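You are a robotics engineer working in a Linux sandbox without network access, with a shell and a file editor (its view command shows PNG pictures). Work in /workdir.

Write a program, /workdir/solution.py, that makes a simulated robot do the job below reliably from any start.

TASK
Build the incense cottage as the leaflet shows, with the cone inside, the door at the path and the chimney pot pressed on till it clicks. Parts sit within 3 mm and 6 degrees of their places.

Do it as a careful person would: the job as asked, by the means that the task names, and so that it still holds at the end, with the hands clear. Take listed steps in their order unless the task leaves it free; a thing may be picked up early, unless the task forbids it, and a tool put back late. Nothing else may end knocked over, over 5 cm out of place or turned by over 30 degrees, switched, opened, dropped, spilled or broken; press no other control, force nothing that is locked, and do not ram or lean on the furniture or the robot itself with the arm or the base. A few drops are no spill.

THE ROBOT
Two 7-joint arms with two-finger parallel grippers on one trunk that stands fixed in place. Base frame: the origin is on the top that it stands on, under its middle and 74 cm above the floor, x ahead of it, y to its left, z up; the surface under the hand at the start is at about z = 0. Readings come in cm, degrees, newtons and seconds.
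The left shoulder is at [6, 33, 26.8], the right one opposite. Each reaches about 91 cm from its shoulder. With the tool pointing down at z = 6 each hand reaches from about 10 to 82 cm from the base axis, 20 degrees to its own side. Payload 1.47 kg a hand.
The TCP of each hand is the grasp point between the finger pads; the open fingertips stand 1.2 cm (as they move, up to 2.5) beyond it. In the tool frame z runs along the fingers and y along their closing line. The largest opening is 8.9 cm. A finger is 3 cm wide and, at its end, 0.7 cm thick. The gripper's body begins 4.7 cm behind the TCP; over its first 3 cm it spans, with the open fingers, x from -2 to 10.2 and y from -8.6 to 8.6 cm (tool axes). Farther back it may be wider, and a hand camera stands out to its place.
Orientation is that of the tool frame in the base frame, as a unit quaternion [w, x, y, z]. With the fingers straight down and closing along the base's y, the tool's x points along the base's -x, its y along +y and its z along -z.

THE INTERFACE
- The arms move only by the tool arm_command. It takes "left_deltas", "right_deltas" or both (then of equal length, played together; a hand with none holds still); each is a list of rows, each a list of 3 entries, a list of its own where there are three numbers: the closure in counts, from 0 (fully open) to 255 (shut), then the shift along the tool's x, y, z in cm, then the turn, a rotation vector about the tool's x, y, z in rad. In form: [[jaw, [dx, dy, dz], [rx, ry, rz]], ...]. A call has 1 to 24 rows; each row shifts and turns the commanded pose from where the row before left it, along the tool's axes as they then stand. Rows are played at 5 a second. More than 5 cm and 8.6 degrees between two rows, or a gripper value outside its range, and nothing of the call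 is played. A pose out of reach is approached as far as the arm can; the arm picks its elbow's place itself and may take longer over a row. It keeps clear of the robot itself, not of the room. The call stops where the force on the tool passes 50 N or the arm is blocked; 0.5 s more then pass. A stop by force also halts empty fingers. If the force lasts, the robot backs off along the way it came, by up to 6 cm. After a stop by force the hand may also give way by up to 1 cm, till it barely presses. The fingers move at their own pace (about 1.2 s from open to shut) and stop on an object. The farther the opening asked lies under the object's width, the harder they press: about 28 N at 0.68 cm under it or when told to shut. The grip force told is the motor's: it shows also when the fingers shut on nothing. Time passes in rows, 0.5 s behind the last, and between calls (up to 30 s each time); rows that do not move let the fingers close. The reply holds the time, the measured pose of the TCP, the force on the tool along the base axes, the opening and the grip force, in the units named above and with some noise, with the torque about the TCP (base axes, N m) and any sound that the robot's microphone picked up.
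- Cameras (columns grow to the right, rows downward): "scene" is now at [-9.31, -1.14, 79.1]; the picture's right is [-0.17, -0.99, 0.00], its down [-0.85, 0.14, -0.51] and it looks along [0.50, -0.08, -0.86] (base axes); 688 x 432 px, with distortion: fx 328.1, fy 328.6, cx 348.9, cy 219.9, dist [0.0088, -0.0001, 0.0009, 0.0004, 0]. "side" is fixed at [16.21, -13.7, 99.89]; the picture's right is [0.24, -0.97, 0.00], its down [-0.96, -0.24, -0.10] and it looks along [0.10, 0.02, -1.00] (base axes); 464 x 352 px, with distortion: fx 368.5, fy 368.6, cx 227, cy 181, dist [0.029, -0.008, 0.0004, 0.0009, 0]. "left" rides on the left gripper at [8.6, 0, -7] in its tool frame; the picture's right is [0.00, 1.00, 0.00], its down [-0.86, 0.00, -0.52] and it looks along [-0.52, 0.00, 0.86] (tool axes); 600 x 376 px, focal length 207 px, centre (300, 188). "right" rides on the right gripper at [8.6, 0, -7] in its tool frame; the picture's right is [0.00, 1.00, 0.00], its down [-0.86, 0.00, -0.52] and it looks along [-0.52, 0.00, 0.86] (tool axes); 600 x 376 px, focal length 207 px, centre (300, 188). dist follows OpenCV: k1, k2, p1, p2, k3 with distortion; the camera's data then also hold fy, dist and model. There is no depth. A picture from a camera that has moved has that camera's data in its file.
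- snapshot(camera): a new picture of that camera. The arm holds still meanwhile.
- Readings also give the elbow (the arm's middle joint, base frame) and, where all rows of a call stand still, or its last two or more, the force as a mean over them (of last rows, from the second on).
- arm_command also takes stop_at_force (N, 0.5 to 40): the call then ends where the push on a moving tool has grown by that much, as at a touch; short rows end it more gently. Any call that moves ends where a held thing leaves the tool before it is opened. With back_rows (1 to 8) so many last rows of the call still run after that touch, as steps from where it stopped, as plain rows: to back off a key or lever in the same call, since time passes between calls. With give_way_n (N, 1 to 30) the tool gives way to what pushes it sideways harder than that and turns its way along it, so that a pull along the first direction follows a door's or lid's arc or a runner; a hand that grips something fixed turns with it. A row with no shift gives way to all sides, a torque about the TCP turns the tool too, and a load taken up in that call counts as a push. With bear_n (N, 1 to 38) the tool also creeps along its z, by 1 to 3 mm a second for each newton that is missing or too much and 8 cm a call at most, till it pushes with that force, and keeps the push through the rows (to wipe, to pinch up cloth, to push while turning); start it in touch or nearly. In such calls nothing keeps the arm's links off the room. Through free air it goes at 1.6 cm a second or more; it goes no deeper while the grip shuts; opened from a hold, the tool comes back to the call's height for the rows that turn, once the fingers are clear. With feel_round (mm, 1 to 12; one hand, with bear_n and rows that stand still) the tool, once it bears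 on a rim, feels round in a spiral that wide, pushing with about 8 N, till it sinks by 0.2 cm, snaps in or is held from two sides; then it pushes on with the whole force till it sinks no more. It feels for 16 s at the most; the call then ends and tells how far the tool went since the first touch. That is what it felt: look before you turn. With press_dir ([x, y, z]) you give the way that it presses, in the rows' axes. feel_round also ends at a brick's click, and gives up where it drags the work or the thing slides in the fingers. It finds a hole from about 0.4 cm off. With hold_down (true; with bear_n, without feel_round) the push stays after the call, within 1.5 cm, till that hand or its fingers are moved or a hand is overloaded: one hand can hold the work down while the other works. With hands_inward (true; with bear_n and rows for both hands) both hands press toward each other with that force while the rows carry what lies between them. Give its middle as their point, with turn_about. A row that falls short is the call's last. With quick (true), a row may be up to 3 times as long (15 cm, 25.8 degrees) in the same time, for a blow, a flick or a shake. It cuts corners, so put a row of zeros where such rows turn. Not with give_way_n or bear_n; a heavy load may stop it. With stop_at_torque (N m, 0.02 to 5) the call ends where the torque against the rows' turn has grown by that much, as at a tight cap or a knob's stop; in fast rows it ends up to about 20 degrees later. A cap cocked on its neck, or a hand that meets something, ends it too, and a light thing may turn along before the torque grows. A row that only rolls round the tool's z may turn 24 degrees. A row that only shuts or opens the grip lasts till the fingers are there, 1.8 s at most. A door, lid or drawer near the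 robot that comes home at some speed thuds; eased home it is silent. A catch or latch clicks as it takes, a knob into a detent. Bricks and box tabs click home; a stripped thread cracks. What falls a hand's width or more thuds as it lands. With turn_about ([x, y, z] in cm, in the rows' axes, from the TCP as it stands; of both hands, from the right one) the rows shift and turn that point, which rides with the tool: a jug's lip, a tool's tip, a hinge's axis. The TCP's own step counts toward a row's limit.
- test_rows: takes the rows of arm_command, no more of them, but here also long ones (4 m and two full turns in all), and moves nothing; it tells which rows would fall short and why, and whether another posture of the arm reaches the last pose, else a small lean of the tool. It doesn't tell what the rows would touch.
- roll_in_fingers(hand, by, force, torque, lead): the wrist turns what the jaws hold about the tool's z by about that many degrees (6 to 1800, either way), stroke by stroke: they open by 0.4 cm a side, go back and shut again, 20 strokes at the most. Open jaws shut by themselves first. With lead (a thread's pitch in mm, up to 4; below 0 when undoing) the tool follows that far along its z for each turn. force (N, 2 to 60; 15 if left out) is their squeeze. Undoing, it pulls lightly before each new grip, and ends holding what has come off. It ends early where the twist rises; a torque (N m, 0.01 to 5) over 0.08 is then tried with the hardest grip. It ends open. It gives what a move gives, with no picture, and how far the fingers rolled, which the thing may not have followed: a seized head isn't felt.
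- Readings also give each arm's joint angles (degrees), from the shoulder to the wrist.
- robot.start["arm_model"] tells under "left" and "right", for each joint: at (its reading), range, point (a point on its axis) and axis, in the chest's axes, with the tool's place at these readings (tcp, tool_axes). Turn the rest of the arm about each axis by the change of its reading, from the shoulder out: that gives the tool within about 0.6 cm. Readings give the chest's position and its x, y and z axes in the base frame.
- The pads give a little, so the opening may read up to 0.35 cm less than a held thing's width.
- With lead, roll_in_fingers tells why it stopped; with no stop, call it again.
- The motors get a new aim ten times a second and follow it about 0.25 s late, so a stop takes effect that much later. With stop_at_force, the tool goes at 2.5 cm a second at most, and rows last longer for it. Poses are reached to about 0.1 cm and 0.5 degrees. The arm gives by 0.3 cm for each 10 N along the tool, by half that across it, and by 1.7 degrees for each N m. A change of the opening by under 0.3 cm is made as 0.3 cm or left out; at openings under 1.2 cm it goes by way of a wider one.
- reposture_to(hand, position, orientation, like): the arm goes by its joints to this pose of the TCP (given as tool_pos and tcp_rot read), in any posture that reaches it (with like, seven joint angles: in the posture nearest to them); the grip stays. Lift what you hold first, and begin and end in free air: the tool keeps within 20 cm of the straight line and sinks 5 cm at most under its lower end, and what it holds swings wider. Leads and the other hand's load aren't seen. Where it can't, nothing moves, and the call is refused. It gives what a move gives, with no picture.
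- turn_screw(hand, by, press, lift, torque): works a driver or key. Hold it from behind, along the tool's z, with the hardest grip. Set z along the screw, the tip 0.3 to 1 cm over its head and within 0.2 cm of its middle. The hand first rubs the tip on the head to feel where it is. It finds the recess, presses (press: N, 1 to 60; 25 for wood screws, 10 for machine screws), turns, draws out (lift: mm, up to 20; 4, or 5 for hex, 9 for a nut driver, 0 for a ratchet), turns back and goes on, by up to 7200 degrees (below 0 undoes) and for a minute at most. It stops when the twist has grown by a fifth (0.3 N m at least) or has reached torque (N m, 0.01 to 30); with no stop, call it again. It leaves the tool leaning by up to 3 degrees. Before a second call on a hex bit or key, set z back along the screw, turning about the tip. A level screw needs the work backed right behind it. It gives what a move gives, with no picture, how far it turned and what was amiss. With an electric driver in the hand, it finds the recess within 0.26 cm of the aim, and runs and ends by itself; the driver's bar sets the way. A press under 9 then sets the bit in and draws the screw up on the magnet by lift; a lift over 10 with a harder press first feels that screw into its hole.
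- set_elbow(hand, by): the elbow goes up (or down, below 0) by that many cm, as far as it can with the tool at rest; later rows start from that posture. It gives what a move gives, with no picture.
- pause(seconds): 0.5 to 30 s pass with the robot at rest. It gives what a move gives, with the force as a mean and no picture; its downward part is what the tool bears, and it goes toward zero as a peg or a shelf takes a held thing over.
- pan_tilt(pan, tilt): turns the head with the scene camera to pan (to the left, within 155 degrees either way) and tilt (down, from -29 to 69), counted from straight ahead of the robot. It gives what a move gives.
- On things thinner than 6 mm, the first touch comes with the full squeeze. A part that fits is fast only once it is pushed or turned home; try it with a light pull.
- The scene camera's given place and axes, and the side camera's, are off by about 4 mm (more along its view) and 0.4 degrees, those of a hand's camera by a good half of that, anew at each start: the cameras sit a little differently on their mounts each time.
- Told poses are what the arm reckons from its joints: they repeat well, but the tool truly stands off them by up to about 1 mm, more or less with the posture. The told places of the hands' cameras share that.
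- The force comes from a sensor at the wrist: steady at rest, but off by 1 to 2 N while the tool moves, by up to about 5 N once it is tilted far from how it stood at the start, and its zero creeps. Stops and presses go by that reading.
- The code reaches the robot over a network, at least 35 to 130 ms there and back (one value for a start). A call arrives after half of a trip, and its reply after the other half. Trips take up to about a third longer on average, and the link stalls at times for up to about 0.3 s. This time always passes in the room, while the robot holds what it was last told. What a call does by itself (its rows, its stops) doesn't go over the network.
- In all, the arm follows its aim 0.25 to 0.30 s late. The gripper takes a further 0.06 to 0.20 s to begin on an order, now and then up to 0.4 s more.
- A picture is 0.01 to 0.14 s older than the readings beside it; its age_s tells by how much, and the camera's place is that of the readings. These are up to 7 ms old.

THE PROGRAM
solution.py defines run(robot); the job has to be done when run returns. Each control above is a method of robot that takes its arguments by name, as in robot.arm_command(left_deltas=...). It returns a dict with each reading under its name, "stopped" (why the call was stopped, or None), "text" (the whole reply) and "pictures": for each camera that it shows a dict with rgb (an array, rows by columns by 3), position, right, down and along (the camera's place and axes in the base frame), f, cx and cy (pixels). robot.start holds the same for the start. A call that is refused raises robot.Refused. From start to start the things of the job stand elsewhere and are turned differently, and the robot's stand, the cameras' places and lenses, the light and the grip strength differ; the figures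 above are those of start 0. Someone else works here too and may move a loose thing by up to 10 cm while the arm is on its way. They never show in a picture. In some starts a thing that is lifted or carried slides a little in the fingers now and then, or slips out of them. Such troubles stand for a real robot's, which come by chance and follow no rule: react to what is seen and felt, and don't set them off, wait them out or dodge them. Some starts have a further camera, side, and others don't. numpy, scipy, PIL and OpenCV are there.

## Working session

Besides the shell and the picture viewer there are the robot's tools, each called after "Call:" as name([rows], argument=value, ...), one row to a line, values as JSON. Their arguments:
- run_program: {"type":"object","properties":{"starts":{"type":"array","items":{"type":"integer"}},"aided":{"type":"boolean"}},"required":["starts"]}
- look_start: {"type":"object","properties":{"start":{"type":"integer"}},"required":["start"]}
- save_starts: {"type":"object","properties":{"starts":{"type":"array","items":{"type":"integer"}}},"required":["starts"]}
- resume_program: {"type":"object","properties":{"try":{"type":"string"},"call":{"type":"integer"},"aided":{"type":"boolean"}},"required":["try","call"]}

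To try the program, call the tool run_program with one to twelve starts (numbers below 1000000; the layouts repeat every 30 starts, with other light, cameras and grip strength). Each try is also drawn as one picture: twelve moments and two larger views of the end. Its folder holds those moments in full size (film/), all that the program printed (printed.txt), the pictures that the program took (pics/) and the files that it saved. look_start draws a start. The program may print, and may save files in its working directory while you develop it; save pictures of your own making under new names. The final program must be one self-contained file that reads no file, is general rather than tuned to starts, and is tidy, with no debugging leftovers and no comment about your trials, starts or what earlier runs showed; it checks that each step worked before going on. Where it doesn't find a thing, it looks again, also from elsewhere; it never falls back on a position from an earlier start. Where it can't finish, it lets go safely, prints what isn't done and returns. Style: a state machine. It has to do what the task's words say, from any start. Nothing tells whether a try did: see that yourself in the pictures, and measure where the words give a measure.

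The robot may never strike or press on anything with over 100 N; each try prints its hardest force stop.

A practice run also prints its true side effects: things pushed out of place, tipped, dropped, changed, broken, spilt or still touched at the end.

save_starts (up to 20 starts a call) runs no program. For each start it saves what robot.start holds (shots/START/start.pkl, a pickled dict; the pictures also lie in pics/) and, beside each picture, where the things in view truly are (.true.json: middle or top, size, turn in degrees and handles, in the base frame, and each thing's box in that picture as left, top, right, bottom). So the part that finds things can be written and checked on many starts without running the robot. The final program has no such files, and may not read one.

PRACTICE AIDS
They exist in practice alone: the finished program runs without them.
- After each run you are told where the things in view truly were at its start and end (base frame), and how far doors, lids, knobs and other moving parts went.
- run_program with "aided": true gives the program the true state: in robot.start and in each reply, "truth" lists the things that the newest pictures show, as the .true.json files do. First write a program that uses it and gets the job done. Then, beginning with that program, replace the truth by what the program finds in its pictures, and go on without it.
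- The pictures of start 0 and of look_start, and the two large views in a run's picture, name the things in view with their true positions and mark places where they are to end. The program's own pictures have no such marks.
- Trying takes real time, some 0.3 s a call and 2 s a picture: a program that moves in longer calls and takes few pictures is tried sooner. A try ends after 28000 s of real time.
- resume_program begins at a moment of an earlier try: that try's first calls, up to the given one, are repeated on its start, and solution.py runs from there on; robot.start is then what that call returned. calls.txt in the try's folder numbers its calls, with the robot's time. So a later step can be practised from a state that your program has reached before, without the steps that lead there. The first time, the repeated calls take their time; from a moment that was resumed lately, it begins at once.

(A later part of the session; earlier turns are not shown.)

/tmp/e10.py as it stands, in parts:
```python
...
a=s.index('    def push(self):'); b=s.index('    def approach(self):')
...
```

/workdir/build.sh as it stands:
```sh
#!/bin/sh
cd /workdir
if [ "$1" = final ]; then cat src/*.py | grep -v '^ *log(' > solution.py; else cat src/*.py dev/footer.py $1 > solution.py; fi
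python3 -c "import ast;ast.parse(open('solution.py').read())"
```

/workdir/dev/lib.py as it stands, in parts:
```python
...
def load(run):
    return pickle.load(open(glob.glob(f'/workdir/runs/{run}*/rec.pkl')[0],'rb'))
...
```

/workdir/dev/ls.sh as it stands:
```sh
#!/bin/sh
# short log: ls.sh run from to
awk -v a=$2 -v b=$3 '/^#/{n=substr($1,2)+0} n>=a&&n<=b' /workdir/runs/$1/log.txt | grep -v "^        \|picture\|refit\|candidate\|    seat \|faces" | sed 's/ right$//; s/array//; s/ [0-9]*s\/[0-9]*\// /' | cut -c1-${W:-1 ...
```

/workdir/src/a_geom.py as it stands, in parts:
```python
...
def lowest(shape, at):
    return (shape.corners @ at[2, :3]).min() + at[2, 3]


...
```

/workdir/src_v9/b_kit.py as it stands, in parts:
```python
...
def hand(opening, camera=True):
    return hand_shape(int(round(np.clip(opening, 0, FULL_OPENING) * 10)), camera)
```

Call:
run_program(starts=[87,90,92,94], aided=true)

```text
start 87: the program ran to its end; ended at 2323 s after 1277 calls; force stops 0; side effects: none; picture: runs/060_start87/film.png
truly, at the start (base frame, cm): cottage base middle [36.3, -12.0, 1.2], turned -91.0 degrees; door wall middle [22.6, 6.7, 4.9], turned -64.0 degrees; two-window wall middle [27.3, 9.0, 4.9], turned -64.0 degrees; end wall middle [24.3, -30.7, 4.9], turned -89.0 degrees; end wall middle [29.5, -30.6, 4.9], turned -89.0 degrees; tall fir middle [32.0, 11.3, 6.0], turned -64.0 degrees; short fir middle [19.1, -30.8, 4.5], turned -89.0 degrees; burner cup middle [20.9, -14.3, 1.1], turned -124.0 degrees; incense cone middle [13.1, -21.8, 1.7], turned 24.0 degrees; cottage roof middle [50.5, -8.0, 3.6], turned -90.0 degrees; chimney pot middle [47.8, -24.5, 1.3], turned -46.0 degrees; cottage leaflet middle [64.9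, -12.0, 13.3], turned -90.0 degrees; wall rack middle [27.3, 9.0, 1.0], turned -64.0 degrees; mould divider middle [35.8, -53.5, 4.7], turned -90.0 degrees; mould divider middle [31.2, -53.5, 4.7], turned -90.0 degrees; mould divider middle [40.4, -53.5, 4.7], turned -90.0 degrees
truly, at the end (base frame, cm): cottage base middle [36.3, -12.0, 1.2], turned -91.0 degrees; door wall middle [34.2, -8.7, 5.3], turned -91.0 degrees; two-window wall middle [41.4, -8.7, 5.3], turned -91.0 degrees; end wall middle [37.7, -13.5, 5.3], turned 179.0 degrees; end wall middle [37.8, -4.0, 5.3], turned 179.0 degrees; tall fir middle [40.3, -18.7, 6.4], turned -91.0 degrees; short fir middle [33.8, -19.6, 4.9], turned -91.0 degrees; burner cup middle [37.7, -8.7, 2.6], turned -19.0 degrees; incense cone middle [37.7, -8.7, 4.7], turned 92.0 degrees; cottage roof middle [37.9, -8.7, 12.0], turned 89.0 degrees; chimney pot middle [37.9, -8.7, 15.9], turned -167.0 degrees; cottage leaflet middle [64.9, -12.0, 13.3], turned -90.0 degrees; vanity slab middle [36.0, 49.0, 1.0], turned -90.0 degrees; panel rack middle [24.2, -30.7, 1.0], turned -89.0 degrees; wall rack middle [27.0, 8.9, 1.0], turned -63.0 degrees
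 | cpu 399 real 1858

start 90: the program ran to its end; ended at 2427 s after 1278 calls; force stops 1, the hardest at 57 N; side effects: none; picture: runs/060_start90/film.png
truly, at the start (base frame, cm): cottage base middle [32.2, -13.9, 1.2], turned -90.0 degrees; door wall middle [39.6, 11.2, 4.9], turned -108.0 degrees; two-window wall middle [44.6, 9.6, 4.9], turned -108.0 degrees; end wall middle [34.3, -31.5, 4.9], turned -88.0 degrees; end wall middle [39.5, -31.3, 4.9], turned -88.0 degrees; tall fir middle [49.5, 8.1, 6.0], turned -108.0 degrees; short fir middle [29.1, -31.6, 4.5], turned -88.0 degrees; burner cup middle [21.7, 6.9, 1.1], turned 156.0 degrees; incense cone middle [19.3, -9.2, 1.7], turned -142.0 degrees; cottage roof middle [48.2, -7.3, 3.6], turned -85.0 degrees; chimney pot middle [47.3, -24.6, 1.3], turned 158.0 degrees; mould divider middle [40.4, -53.5, 4.7], turned -90.0 degrees; mould divider middle [35.8, -53.5, 4.7], turned -90.0 degrees; mould divider middle [31.2, -53.5, 4.7], turned -90.0 degrees; mould divider middle [26.6, -53.5, 4.7], turned -90.0 degrees; wall rack middle [44.6, 9.6, 1.0], turned -108.0 degrees
truly, at the end (base frame, cm): cottage base middle [32.2, -13.9, 1.2], turned -90.0 degrees; door wall middle [30.0, -10.7, 5.3], turned 90.0 degrees; two-window wall middle [37.1, -10.7, 5.3], turned -90.0 degrees; end wall middle [33.6, -5.9, 5.3], turned 0.0 degrees; end wall middle [33.6, -15.5, 5.3], turned 180.0 degrees; tall fir middle [36.1, -20.7, 6.4], turned 91.0 degrees; short fir middle [29.6, -21.5, 4.9], turned 91.0 degrees; burner cup middle [33.6, -10.7, 2.6], turned 157.0 degrees; incense cone middle [33.6, -10.6, 4.7], turned -172.0 degrees; cottage roof middle [33.6, -10.6, 12.0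], turned 89.0 degrees; chimney pot middle [33.6, -10.6, 15.9], turned -142.0 degrees; panel rack middle [34.0, -31.5, 1.0], turned -88.0 degrees; vanity slab middle [36.0, 49.0, 1.0], turned -90.0 degrees; cottage leaflet middle [64.9, -11.6, 13.3], turned -90.0 degrees; wall rack middle [44.3, 10.0, 1.0], turned -107.0 degrees
31:DRAG [23.4 -5.7  4.3] [16.4 -5.7  4.3]; 37:STOP  the force on the tool passed its limit; 71:DRAG [42.2  3.   5.2] [32.5  0.5  5.2]; 76:DRAG [37.6  1.9  3.5] [27.9  4.5  3.5]; 81:DRAG [28.4  4.4  3.5] [25.8  6.   3.5]; 296:STOP  the held thing left the tool; the comm | cpu 510 real 2010

start 92: the program ran to its end; ended at 2499 s after 1354 calls; force stops 0; side effects: none; picture: runs/060_start92/film.png
truly, at the start (base frame, cm): cottage base middle [35.9, -18.5, 1.2], turned -87.0 degrees; door wall middle [24.7, 2.4, 4.9], turned -74.0 degrees; two-window wall middle [29.7, 3.8, 4.9], turned -74.0 degrees; end wall middle [35.2, -38.2, 4.9], turned -90.0 degrees; end wall middle [40.4, -38.2, 4.9], turned -90.0 degrees; tall fir middle [34.7, 5.2, 6.0], turned -74.0 degrees; short fir middle [30.0, -38.2, 4.5], turned -90.0 degrees; burner cup middle [22.4, -37.6, 1.1], turned 13.0 degrees; incense cone middle [21.3, -19.7, 1.7], turned -161.0 degrees; cottage roof middle [50.5, -13.0, 3.6], turned -90.0 degrees; chimney pot middle [48.7, -26.4, 1.3], turned -113.0 degrees; mould divider middle [35.8, -58.5, 4.7], turned -90.0 degrees; mould divider middle [31.2, -58.5, 4.7], turned -90.0 degrees; mould divider middle [40.4, -58.5, 4.7], turned -90.0 degrees; mould divider middle [26.6, -58.5, 4.7], turned -90.0 degrees; divider rack middle [33.5, -58.5, 1.0], turned -90.0 degrees
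truly, at the end (base frame, cm): cottage base middle [35.9, -18.5, 1.2], turned -87.0 degrees; door wall middle [33.6, -15.4, 5.3], turned 93.0 degrees; two-window wall middle [40.7, -15.0, 5.3], turned -87.0 degrees; end wall middle [36.8, -10.5, 5.3], turned 3.0 degrees; end wall middle [37.4, -20.0, 5.3], turned 3.0 degrees; tall fir middle [40.2, -25.0, 6.4], turned -85.0 degrees; short fir middle [33.9, -26.2, 4.9], turned -87.0 degrees; burner cup middle [37.1, -15.2, 2.6], turned -62.0 degrees; incense cone middle [37.2, -15.2, 4.7], turned -89.0 degrees; cottage roof middle [37.2, -15.3, 12.0], turned 93.0 degrees; chimney pot middle [37.2, -15.3, 15.9], turned 110.0 degrees; panel rack middle [35.2, -38.2, 1.0], turned -90.0 degrees; cottage leaflet middle [65.2, -17.0, 13.3], turned -90.0 degrees; vanity slab middle [36.0, 44.0, 1.0], turned -90.0 degrees; wall rack middle [29.7, 3.9, 1.0], turned -73.0 degrees
38:STOP  the held thing left the tool; the comm; 53:STOP  the held thing left the tool; the comm; 91:STOP  the held thing left the tool; the comm; 99:STOP  the held thing left the tool; the comm; 201:retry outer end; 269:STOP  the held thing left the tool; the comm | cpu 500 real 2005

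start 94: the program ran to its end; ended at 1892 s after 1036 calls; force stops 0; side effects: none; picture: runs/060_start94/film.png
truly, at the start (base frame, cm): cottage base middle [32.7, -11.6, 1.2], turned -92.0 degrees; door wall middle [36.7, 8.1, 4.9], turned -100.0 degrees; two-window wall middle [41.9, 7.2, 4.9], turned -100.0 degrees; end wall middle [33.9, -31.9, 4.9], turned -86.0 degrees; end wall middle [39.1, -31.5, 4.9], turned -86.0 degrees; tall fir middle [47.0, 6.3, 6.0], turned -100.0 degrees; short fir middle [28.7, -32.2, 4.5], turned -86.0 degrees; burner cup middle [19.6, -23.0, 1.1], turned -82.0 degrees; incense cone middle [15.5, -4.6, 1.7], turned -162.0 degrees; cottage roof middle [47.7, -16.1, 3.6], turned -89.0 degrees; chimney pot middle [48.1, -31.1, 1.3], turned 37.0 degrees; mould divider middle [35.8, -53.5, 4.7], turned -90.0 degrees; mould divider middle [40.4, -53.5, 4.7], turned -90.0 degrees; mould divider middle [31.2, -53.5, 4.7], turned -90.0 degrees; cottage leaflet middle [64.3, -12.4, 13.3], turned -89.0 degrees; mould divider middle [26.6, -53.5, 4.7], turned -90.0 degrees
truly, at the end (base frame, cm): cottage base middle [32.7, -11.6, 1.2], turned -92.0 degrees; door wall middle [30.7, -8.4, 5.3], turned -93.0 degrees; two-window wall middle [37.8, -8.6, 5.3], turned 88.0 degrees; end wall middle [34.4, -3.7, 5.3], turned -2.0 degrees; end wall middle [34.0, -13.2, 5.3], turned 178.0 degrees; tall fir middle [36.5, -18.5, 6.4], turned -93.0 degrees; short fir middle [29.9, -19.2, 4.9], turned -93.0 degrees; burner cup middle [34.2, -8.4, 2.6], turned -101.0 degrees; incense cone middle [34.3, -8.5, 4.7], turned 69.0 degrees; cottage roof middle [34.3, -8.5, 12.0], turned -92.0 degrees; chimney pot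 middle [34.3, -8.5, 15.9], turned 67.0 degrees; panel rack middle [33.8, -31.9, 1.0], turned -86.0 degrees; vanity slab middle [36.0, 49.0, 1.0], turned -90.0 degrees; cottage leaflet middle [64.3, -12.4, 13.3], turned -89.0 degrees; wall rack middle [41.9, 7.1, 1.0], turned -99.0 degrees
81:retry outer end; 190:retry chimney p; 249:retry tall fir; 253:retry tall fir; 257:retry tall fir; 261:retry tall fir | cpu 283 real 1488
```

```bash
cd /workdir; ./build.sh final; python3 dev/chk.py 060; W=220 dev/ls.sh 060_start90 30 48 | cut -c1-600
```

```text
060_start87 worst 0.21 pot 15.9 []
060_start90 worst 0.10 pot 15.9 []
060_start92 worst 0.10 pot 15.9 []
060_start94 worst 0.10 pot 15.9 []
#30 31 plan incense cone
#31 41 shove incense cone | DRAG [23.4 -5.7  4.3] [16.4 -5.7  4.3] | wipe [22.51 -5.6   3.9 ] [0.6 0.4 3.6] | wipe [21.43 -5.67  3.73] [-1.3  0.4  2.7] | wipe [20.42 -5.72  3.53] [-0.1  0.2 -0.5] | wipe [19.35 -5.7   2.8 ] [-0.1  0.2 -0.3] | dragged [19.35 -5.7   2.8 ] [-0.1  0.2 -0.3]
#32 53 survey incense cone | fallen incense cone 0.87 (([22. , -5.8,  0.6]), 97)
#34 58 examine incense cone | fallen incense cone 0.97 (([22.1, -5.8,  0.7]), 96)
#35 61 plan incense cone | option 12.4 table [13.  1.  1.] makeshift tilts 30 34 rolls 203.0 125.0
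#36 70 approach incense cone
#37 70 take incense cone | gripped 1.19 [-0.1, 0.7, 3.6] [ 0.003 -0.016  0.049] | STOP  the force on the tool passed its limit at 57 N (the readings are from after the stop); th
#38 70 carry incense cone
#39 70 lost incense cone | LOST incense cone [22.26 -5.75  3.47]
#40 70 survey incense cone | fallen incense cone 0.94 (([20.3, -9.4,  0.7]), 99)
#42 74 examine incense cone | fallen incense cone 0.97 (([20.4, -9.2,  0.7]), 97)
#43 77 plan incense cone | option 12.6 table [ 18. -17.   0.] makeshift tilts 37 60 rolls 204.0 21.0
#44 79 approach incense cone
#45 79 take incense cone | gripped 1.08 [0.8, 0.1, 1.4] [0.14  0.031 0.061]
#46 79 carry incense cone
#47 79 align incense cone | in hand [(np.float64(1.0), ([0.05, 0.07]))]
#48 79 insert incense cone | insert short [ 0.02 -0.03  0.63] []
```

```bash
cd /workdir; W=170 dev/ls.sh 060_start94 243 268 | cut -c1-300; awk '/^#37 /,/^#38 /' runs/060_start90/log.txt | cut -c1-300; python3 - <<'E'
import pickle
C=pickle.load(open('/workdir/runs/060_start90/ck.pkl','rb'))
for k in range(35,40): print(k,C[k]['state'],C[k]['call'])
E
```

```text
#243 262 approach tall fir
#244 262 take tall fir | gripped 2.68 [-0.4, 0.6, 0.3] [-0.082 -0.059  0.032]
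#245 262 carry tall fir
#246 263 align tall fir | in hand [(np.float64(0.46), ([0.07, 0.18]))]
#247 263 insert tall fir | insert short [-0.01  0.03  1.03] [] | FELT [-0.1  -0.32  0.86]
#248 263 settle tall fir | over seat 0.43 [-0.29 -0.45  1.  ]
#249 263 retry tall fir
#250 263 align tall fir | in hand [(np.float64(0.42), ([0.17, 0.2 ]))]
#251 263 insert tall fir | insert short [-0.03  0.04  1.09] [] | FELT [ 0.09 -0.24  0.98]
#252 263 settle tall fir | over seat 0.35 [-0.39 -0.29  0.99]
#253 263 retry tall fir
#254 263 align tall fir | in hand [(np.float64(0.33), ([0.53, 5.16]))]
#255 264 insert tall fir | insert short [-0.03 -0.    1.04] [] | FELT [0.02 0.09 0.92]
#256 264 settle tall fir | over seat 0.33 [-0.93  0.06  0.89]
#257 264 retry tall fir
#258 264 align tall fir | in hand [(np.float64(0.22), ([0.4 , 1.51]))]
#259 264 insert tall fir | insert short [-0.03 -0.01  1.09] [] | FELT [0.41 0.24 0.92]
#260 264 settle tall fir | over seat 0.24 [-0.55 -0.1   0.2 ]
#261 264 retry tall fir
#262 264 align tall fir | in hand [(np.float64(0.16), ([0.37, 0.05]))]
#263 265 start_over tall fir
#264 265 lost tall fir | LOST tall fir [24.53  6.56  7.06]
#265 265 survey tall fir | fallen tall fir 0.87 (([22.6,  6.7,  0.5]), 88)
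#267 272 examine tall fir | fallen tall fir 0.77 (([22.7,  6.7,  0.6]), 89)
#268 277 plan tall fir | option 5.0 rack [42.  7.  2.] makeshift tilts 29 60 rolls 252.0 98.0
#37 320s/273/70 take incense cone right
    picture 39 ([22.2, -5.7, 0.5], -171.0, 98, 'in tool', [1.55, 0.04, 2.09])
    refit incense cone 0.94 [ 0.   -0.   -0.04] 6.9
    gripped 1.19 [-0.1, 0.7, 3.6] [ 0.003 -0.016  0.049]
    STOP  the force on the tool passed its limit at 57 N (the readings are from after the stop); th
#38 326s/277/70 carry incense cone right
35 plan 167
36 approach 168
37 take 172
38 carry 177
39 lost 177
```

```bash
cd /workdir; sed -n 170,179p runs/060_start90/calls.txt; cat dev/pic.py | head -20; D=1 python3 dev/pic.py 060_start90 37 40; python3 - <<'E'
exec(open('/workdir/dev/lib.py').read())
C=pickle.load(open('/workdir/runs/060_start90/ck.pkl','rb'))
for k in range(36,41): a=np.array(C[k]['arms'][0][0]); print(k,C[k]['state'],a[:3,3].round(2),a[:3,2].round(2),a[:3,0].round(2))
R=load('060_start90'); d=R[39]; print(d['tool'].round(2),d['opening'], lowest(hand(1.19),d['tool']))
for t in d['truth']: print(t['name'],t['centre'],end='; ')
E
```

```text
170 319.7 s arm_command
171 319.7 s test_rows
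172 319.8 s snapshot
173 321.2 s arm_command
174 323.6 s arm_command
175 323.7 s snapshot
176 325.2 s arm_command
177 326.1 s arm_command
178 328.6 s pause
179 330.6 s arm_command
# pic.py run i j k ... : montage of recorded pictures with the known things drawn in
exec(open('/workdir/dev/lib.py').read())
R=load(sys.argv[1]); B=Bench(); ims=[]
for k in sys.argv[2:]:
    d=R[int(k)]; p=picture(d)
    th=[(t.shape,at) for t,(n,at,_) in zip(B.things,d['things']) if at is not None]
    ims.append(draw(p,th if os.environ.get('D') else [],1))
cv2.imwrite('/tmp/a.png',mont(ims,2))
36 approach [25.   -5.62 12.58] [ 0. -0. -1.] [-1.   -0.08 -0.  ]
37 take [22.13 -5.99 10.04] [ 0.01 -0.5  -0.86] [-0.01  0.86 -0.5 ]
38 carry [22.26 -5.75  3.47] [ 0.01 -0.51 -0.86] [-0.01  0.86 -0.51]
39 lost [22.26 -5.75  3.47] [ 0.01 -0.51 -0.86] [-0.01  0.86 -0.51]
40 survey [22.26 -5.75  3.47] [ 0.01 -0.51 -0.86] [-0.01  0.86 -0.51]
[[-1.000e-02  1.000e+00  1.000e-02  2.216e+01]
 [ 8.600e-01  1.000e-02 -5.100e-01 -5.960e+00]
 [-5.100e-01  0.000e+00 -8.600e-01  3.090e+00]
 [ 0.000e+00  0.000e+00  0.000e+00  1.000e+00]] 2.0 0.15580260926882206
cottage base [32.2, -13.9, 1.2]; door wall [39.6, 11.2, 4.9]; two-window wall [44.6, 9.6, 4.9]; end wall [34.3, -31.5, 4.9]; end wall [39.5, -31.3, 4.9]; tall fir [49.5, 8.1, 6.0]; short fir [29.1, -31.6, 4.5]; burner cup [33.6, -10.8, 2.6]; incense cone [22.2, -5.7, 0.5]; cottage roof [48.2, -7.3, 3.6]; chimney pot [47.3, -24.6, 1.3]; wall rack [44.6, 9.6, 1.0]; panel rack [34.3, -31.5, 1.0]; jar lid [33.5, 24.0, 1.7]; tumbler top [42.0, 24.0, 1.0]; soap grid [26.5, 30.5, 1.1]; 
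```

View /tmp/a.png

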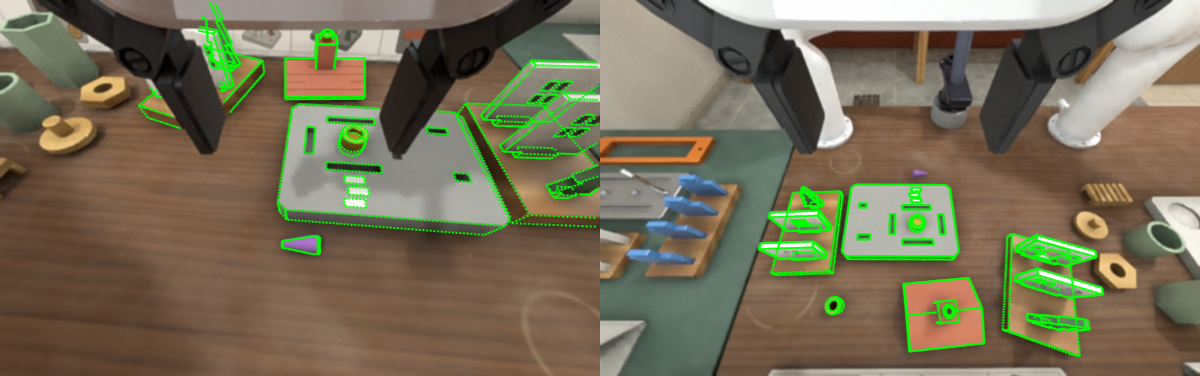

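```bash
cd /workdir; ./build.sh final; awk 'length>120' solution.py | wc -l; grep -n "log(\|HOOK\|pickle\|truth\|open(" solution.py; python3 - <<'E'
import ast,re,collections
s=open('/workdir/solution.py').read(); t=ast.parse(s)
names=[n.name for n in ast.walk(t) if isinstance(n,(ast.FunctionDef,ast.ClassDef))]
print('unused',[n for n in names if len(re.findall(r'\b'+n+r'\b',s))<2])
import importlib.util
sp=importlib.util.spec_from_file_location('s','/workdir/solution.py'); m=importlib.util.module_from_spec(sp); sp.loader.exec_module(m); print('imports ok')
E
rm -rf __pycache__; diff solution_v9.py solution.py; cp solution.py solution_v10.py; cp -r src src_v10
```

```text
0
unused []
imports ok
61a62,65
> def heading(direction):
>     return np.degrees(np.arctan2(direction[1], direction[0]))
> 
> 
63c67
<     return np.degrees(np.arctan2(at[1, 0], at[0, 0]))
---
>     return heading(at[:, 0])
841,843c845,852
<         """Move by this shift while bearing down lightly."""
<         self.play(self.rows(self.aim, [self.aim] * 3 + [shifted(self.aim, shift)], 0.5, 1), bear_n=5)
<         self.aim, self.settled = self.tool, False
---
>         """Move by this shift while bearing down lightly, bit by bit, unless the fingertips drop off their support."""
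>         count = round(norm(shift))
>         for _ in range(count):
>             height = self.tool[2, 3]
>             self.play(self.rows(self.aim, [self.aim, shifted(self.aim, shift / count)], 0.5, 1), bear_n=5)
>             self.aim, self.settled = self.tool, False
>             if self.tool[2, 3] < height - 0.35:
>                 break
885c894
<         bearing = np.degrees(np.arctan2(wrist[1], wrist[0]))
---
>         bearing = heading(wrist)
1319c1328
<         spins = range(0, 180, 20) if abs(at[2, 2]) > 0.95 else [yaw_of(pose(turn=np.outer(at[2, :3], X)))]
---
>         spins = range(0, 180, 20) if abs(at[2, 2]) > 0.95 else [heading(at[2])]
1360,1361c1369,1391
< def contacts(part, shift):
<     """Poses of the shut hand that can shift a part: on top of a flat one, to draw it along, or behind any other."""
---
> Shove = collections.namedtuple("Shove", "cost start end on_top")
> 
> 
> def backed_off(part, spot, yaw, away, room):
>     """The shut hand, pointed down at a spot and then moved away till it has that much room from the part."""
>     tool = pose(spot + tip_reach(0) * Z, pointing_down(yaw))
>     while gap(hand(0), tool, part.shape, part.at) < room:
>         tool = shifted(tool, 0.2 * away)
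>     return tool
> 
> 
> def pushes(part, shift):
>     """Ways to push a part along from behind, the lower the better. A flat part is too thin for that."""
>     shape = part.shape
>     foot = np.array([*carry(part.at, shape.middle)[:2], max(0, lowest(shape, part.at))])
>     heights = [] if shape in TABS else np.arange(0.3, min(3, highest(shape, part.at) - foot[2] - 0.3), 0.4)
>     for height, yaw in itertools.product(heights, range(0, 360, 90)):
>         tool = backed_off(part, foot + height * Z, heading(shift) + yaw, -unit(shift), 0.5)
>         yield Shove(4 * height, tool, shifted(tool, shift), False)
> 
> 
> def drags(part, shift):
>     """Ways to draw a part along by bearing on its top: a last resort, as only a flat part is sure to follow."""
1363,1374c1393,1395
<     if shape in TABS:
<         spots, yaws = carry(part.at, shape.middle + np.outer((0, -0.4, 0.4), shape.radius * Z)), range(0, 360, 30)
<         away, room = Z, 0
<     else:
<         spots = [(*carry(part.at, shape.middle)[:2], max(0, lowest(shape, part.at)) + 0.3)]
<         yaws = yaw_of(pose(turn=np.outer(shift, X))) + np.arange(0, 360, 90)
<         away, room = -unit(shift), 0.5
<     for spot, yaw in itertools.product(spots, yaws):
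<         tool = pose(spot + tip_reach(0) * Z, pointing_down(yaw))
<         while gap(hand(0), tool, shape, part.at) < room:
<             tool = shifted(tool, 0.2 * away)
<         yield tool
---
>     for share, yaw in itertools.product((0, -0.4, 0.4) if shape in TABS else [0], range(0, 360, 30)):
>         tool = backed_off(part, carry(part.at, shape.middle + share * shape.radius * Z), heading(shift) + yaw, Z, 0)
>         yield Shove(50, tool, shifted(tool, shift), True)
1511c1532
<                 shift = length * rot(Z, yaw) @ X
---
>                 shift = length * rot(Z, yaw) @ self.bench.base.at[:3, 0]
1521,1530c1542,1551
<         """Ways to move a part into the open with the shut fingers: first and last tool pose, the cheapest first."""
<         shoves = []
<         for cost, shift in self.slides(part)[:40]:
<             for start in contacts(part, shift):
<                 tools = [shifted(start, share * shift) for share in np.linspace(0, 1, 4)]
<                 if all(self.crowding(tool, FIST, part, part.at) < np.inf for tool in tools):
<                     shoves.append((cost + max(self.effort(tool, FIST) for tool in tools), start, tools[-1]))
<             if len(shoves) > 40:
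<                 break
<         return [(start, end) for _, start, end in sorted(shoves, key=first)]
---
>         """Ways to move a part into the open with the shut fingers, the cheapest first."""
>         def with_room(kind):
>             for cost, shift in slides:
>                 for shove in kind(part, shift):
>                     tools = [blend(shove.start, shove.end, share) for share in np.linspace(0, 1, 4)]
>                     if all(self.crowding(tool, FIST, part, part.at) < np.inf for tool in tools):
>                         yield shove._replace(cost=shove.cost + cost + max(self.effort(tool, FIST) for tool in tools))
> 
>         slides = self.slides(part)[:60]
>         return sorted([*itertools.islice(with_room(pushes), 120), *itertools.islice(with_room(drags), 40)], key=first)
1598,1599c1619
<         x, y, _ = point - self.arm.shoulder
<         turns = [pointing_down(np.degrees(np.arctan2(y, x)) + roll)
---
>         turns = [pointing_down(heading(point - self.arm.shoulder) + roll)
1802c1822
<         for start, end in self.planner.shoves(part)[:20] if self.again("shove", 6) else ():
---
>         for _, start, end, on_top in self.planner.shoves(part)[:40] if self.again("shove", 6) else ():
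1805c1825
<                 if part.shape not in TABS:
---
>                 if not on_top:
```

Call:
run_program(starts=[129,132], aided=false)

```text
start 129: the program ran to its end; ended at 637 s after 390 calls; force stops 0; side effects: none; picture: runs/061_start129/film.png
truly, at the start (base frame, cm): cottage base middle [34.2, -10.8, 1.2], turned -92.0 degrees; door wall middle [26.6, 12.5, 4.9], turned -93.0 degrees; two-window wall middle [31.8, 12.2, 4.9], turned -93.0 degrees; end wall middle [27.6, -32.3, 4.9], turned -82.0 degrees; end wall middle [32.8, -31.5, 4.9], turned -82.0 degrees; tall fir middle [37.0, 11.8, 6.0], turned -93.0 degrees; short fir middle [22.5, -33.0, 4.5], turned -82.0 degrees; burner cup middle [20.2, -16.2, 1.1], turned 56.0 degrees; incense cone middle [15.4, -25.7, 1.7], turned -166.0 degrees; cottage roof middle [49.3, -11.2, 3.6], turned -103.0 degrees; chimney pot middle [49.1, -21.6, 1.3], turned -33.0 degrees; mould divider middle [40.4, -53.5, 4.7], turned -90.0 degrees; mould divider middle [35.8, -53.5, 4.7], turned -90.0 degrees; mould divider middle [31.2, -53.5, 4.7], turned -90.0 degrees; cottage leaflet middle [64.9, -12.0, 13.3], turned -90.0 degrees; divider rack middle [33.5, -53.5, 1.0], turned -90.0 degrees
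truly, at the end (base frame, cm): cottage base middle [34.2, -10.7, 1.2], turned -92.0 degrees; door wall middle [32.1, -7.5, 5.3], turned -92.0 degrees; two-window wall middle [39.3, -7.7, 5.3], turned 89.0 degrees; end wall middle [35.5, -12.3, 5.3], turned -2.0 degrees; end wall middle [35.9, -2.8, 5.3], turned -3.0 degrees; tall fir middle [38.0, -17.6, 6.4], turned 87.0 degrees; short fir middle [31.5, -18.2, 4.9], turned -91.0 degrees; burner cup middle [35.8, -7.6, 2.6], turned -10.0 degrees; incense cone middle [35.7, -7.6, 4.7], turned -176.0 degrees; cottage roof middle [35.8, -7.5, 12.0], turned 88.0 degrees; chimney pot middle [35.8, -7.5, 15.9], turned -10.0 degrees; vanity slab middle [36.0, 49.0, 1.0], turned -90.0 degrees; cottage leaflet middle [64.9, -12.0, 13.3], turned -90.0 degrees; panel rack middle [27.6, -32.3, 1.0], turned -81.0 degrees; wall rack middle [31.8, 12.2, 1.0], turned -93.0 degrees

start 132: the program ran to its end; ended at 516 s after 316 calls; force stops 0; side effects: none; picture: runs/061_start132/film.png
truly, at the start (base frame, cm): cottage base middle [34.7, -13.3, 1.2], turned -95.0 degrees; door wall middle [29.9, 9.2, 4.9], turned -82.0 degrees; two-window wall middle [35.0, 9.9, 4.9], turned -82.0 degrees; end wall middle [27.1, -33.9, 4.9], turned -89.0 degrees; end wall middle [32.3, -33.8, 4.9], turned -89.0 degrees; tall fir middle [40.2, 10.6, 6.0], turned -82.0 degrees; short fir middle [21.9, -34.0, 4.5], turned -89.0 degrees; burner cup middle [19.7, -9.4, 1.1], turned 83.0 degrees; incense cone middle [14.9, -12.3, 1.7], turned 67.0 degrees; cottage roof middle [49.5, -13.4, 3.6], turned -92.0 degrees; chimney pot middle [49.3, -23.5, 1.3], turned 103.0 degrees; mould divider middle [40.4, -53.5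, 4.7], turned -90.0 degrees; cottage leaflet middle [64.9, -12.0, 13.3], turned -90.0 degrees; mould divider middle [35.8, -53.5, 4.7], turned -90.0 degrees; mould divider middle [31.2, -53.5, 4.7], turned -90.0 degrees; wall rack middle [35.0, 9.9, 1.0], turned -82.0 degrees
truly, at the end (base frame, cm): cottage base middle [34.7, -13.3, 1.2], turned -95.0 degrees; door wall middle [32.9, -9.9, 5.3], turned -95.0 degrees; two-window wall middle [40.0, -10.5, 5.3], turned 85.0 degrees; end wall middle [36.0, -15.0, 5.3], turned -5.0 degrees; end wall middle [36.8, -5.5, 5.3], turned 175.0 degrees; tall fir middle [38.1, -20.4, 6.4], turned -95.0 degrees; short fir middle [31.6, -20.6, 4.9], turned -95.0 degrees; burner cup middle [36.4, -10.2, 2.6], turned 83.0 degrees; incense cone middle [36.4, -10.2, 4.7], turned 19.0 degrees; cottage roof middle [36.5, -10.2, 12.0], turned 85.0 degrees; chimney pot middle [36.5, -10.2, 15.9], turned 104.0 degrees; vanity slab middle [36.0, 49.0, 1.0], turned -90.0 degrees; cottage leaflet middle [64.9, -12.0, 13.3], turned -90.0 degrees; panel rack middle [27.1, -33.9, 1.0], turned -89.0 degrees; wall rack middle [35.0, 9.9, 1.0], turned -82.0 degrees
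```

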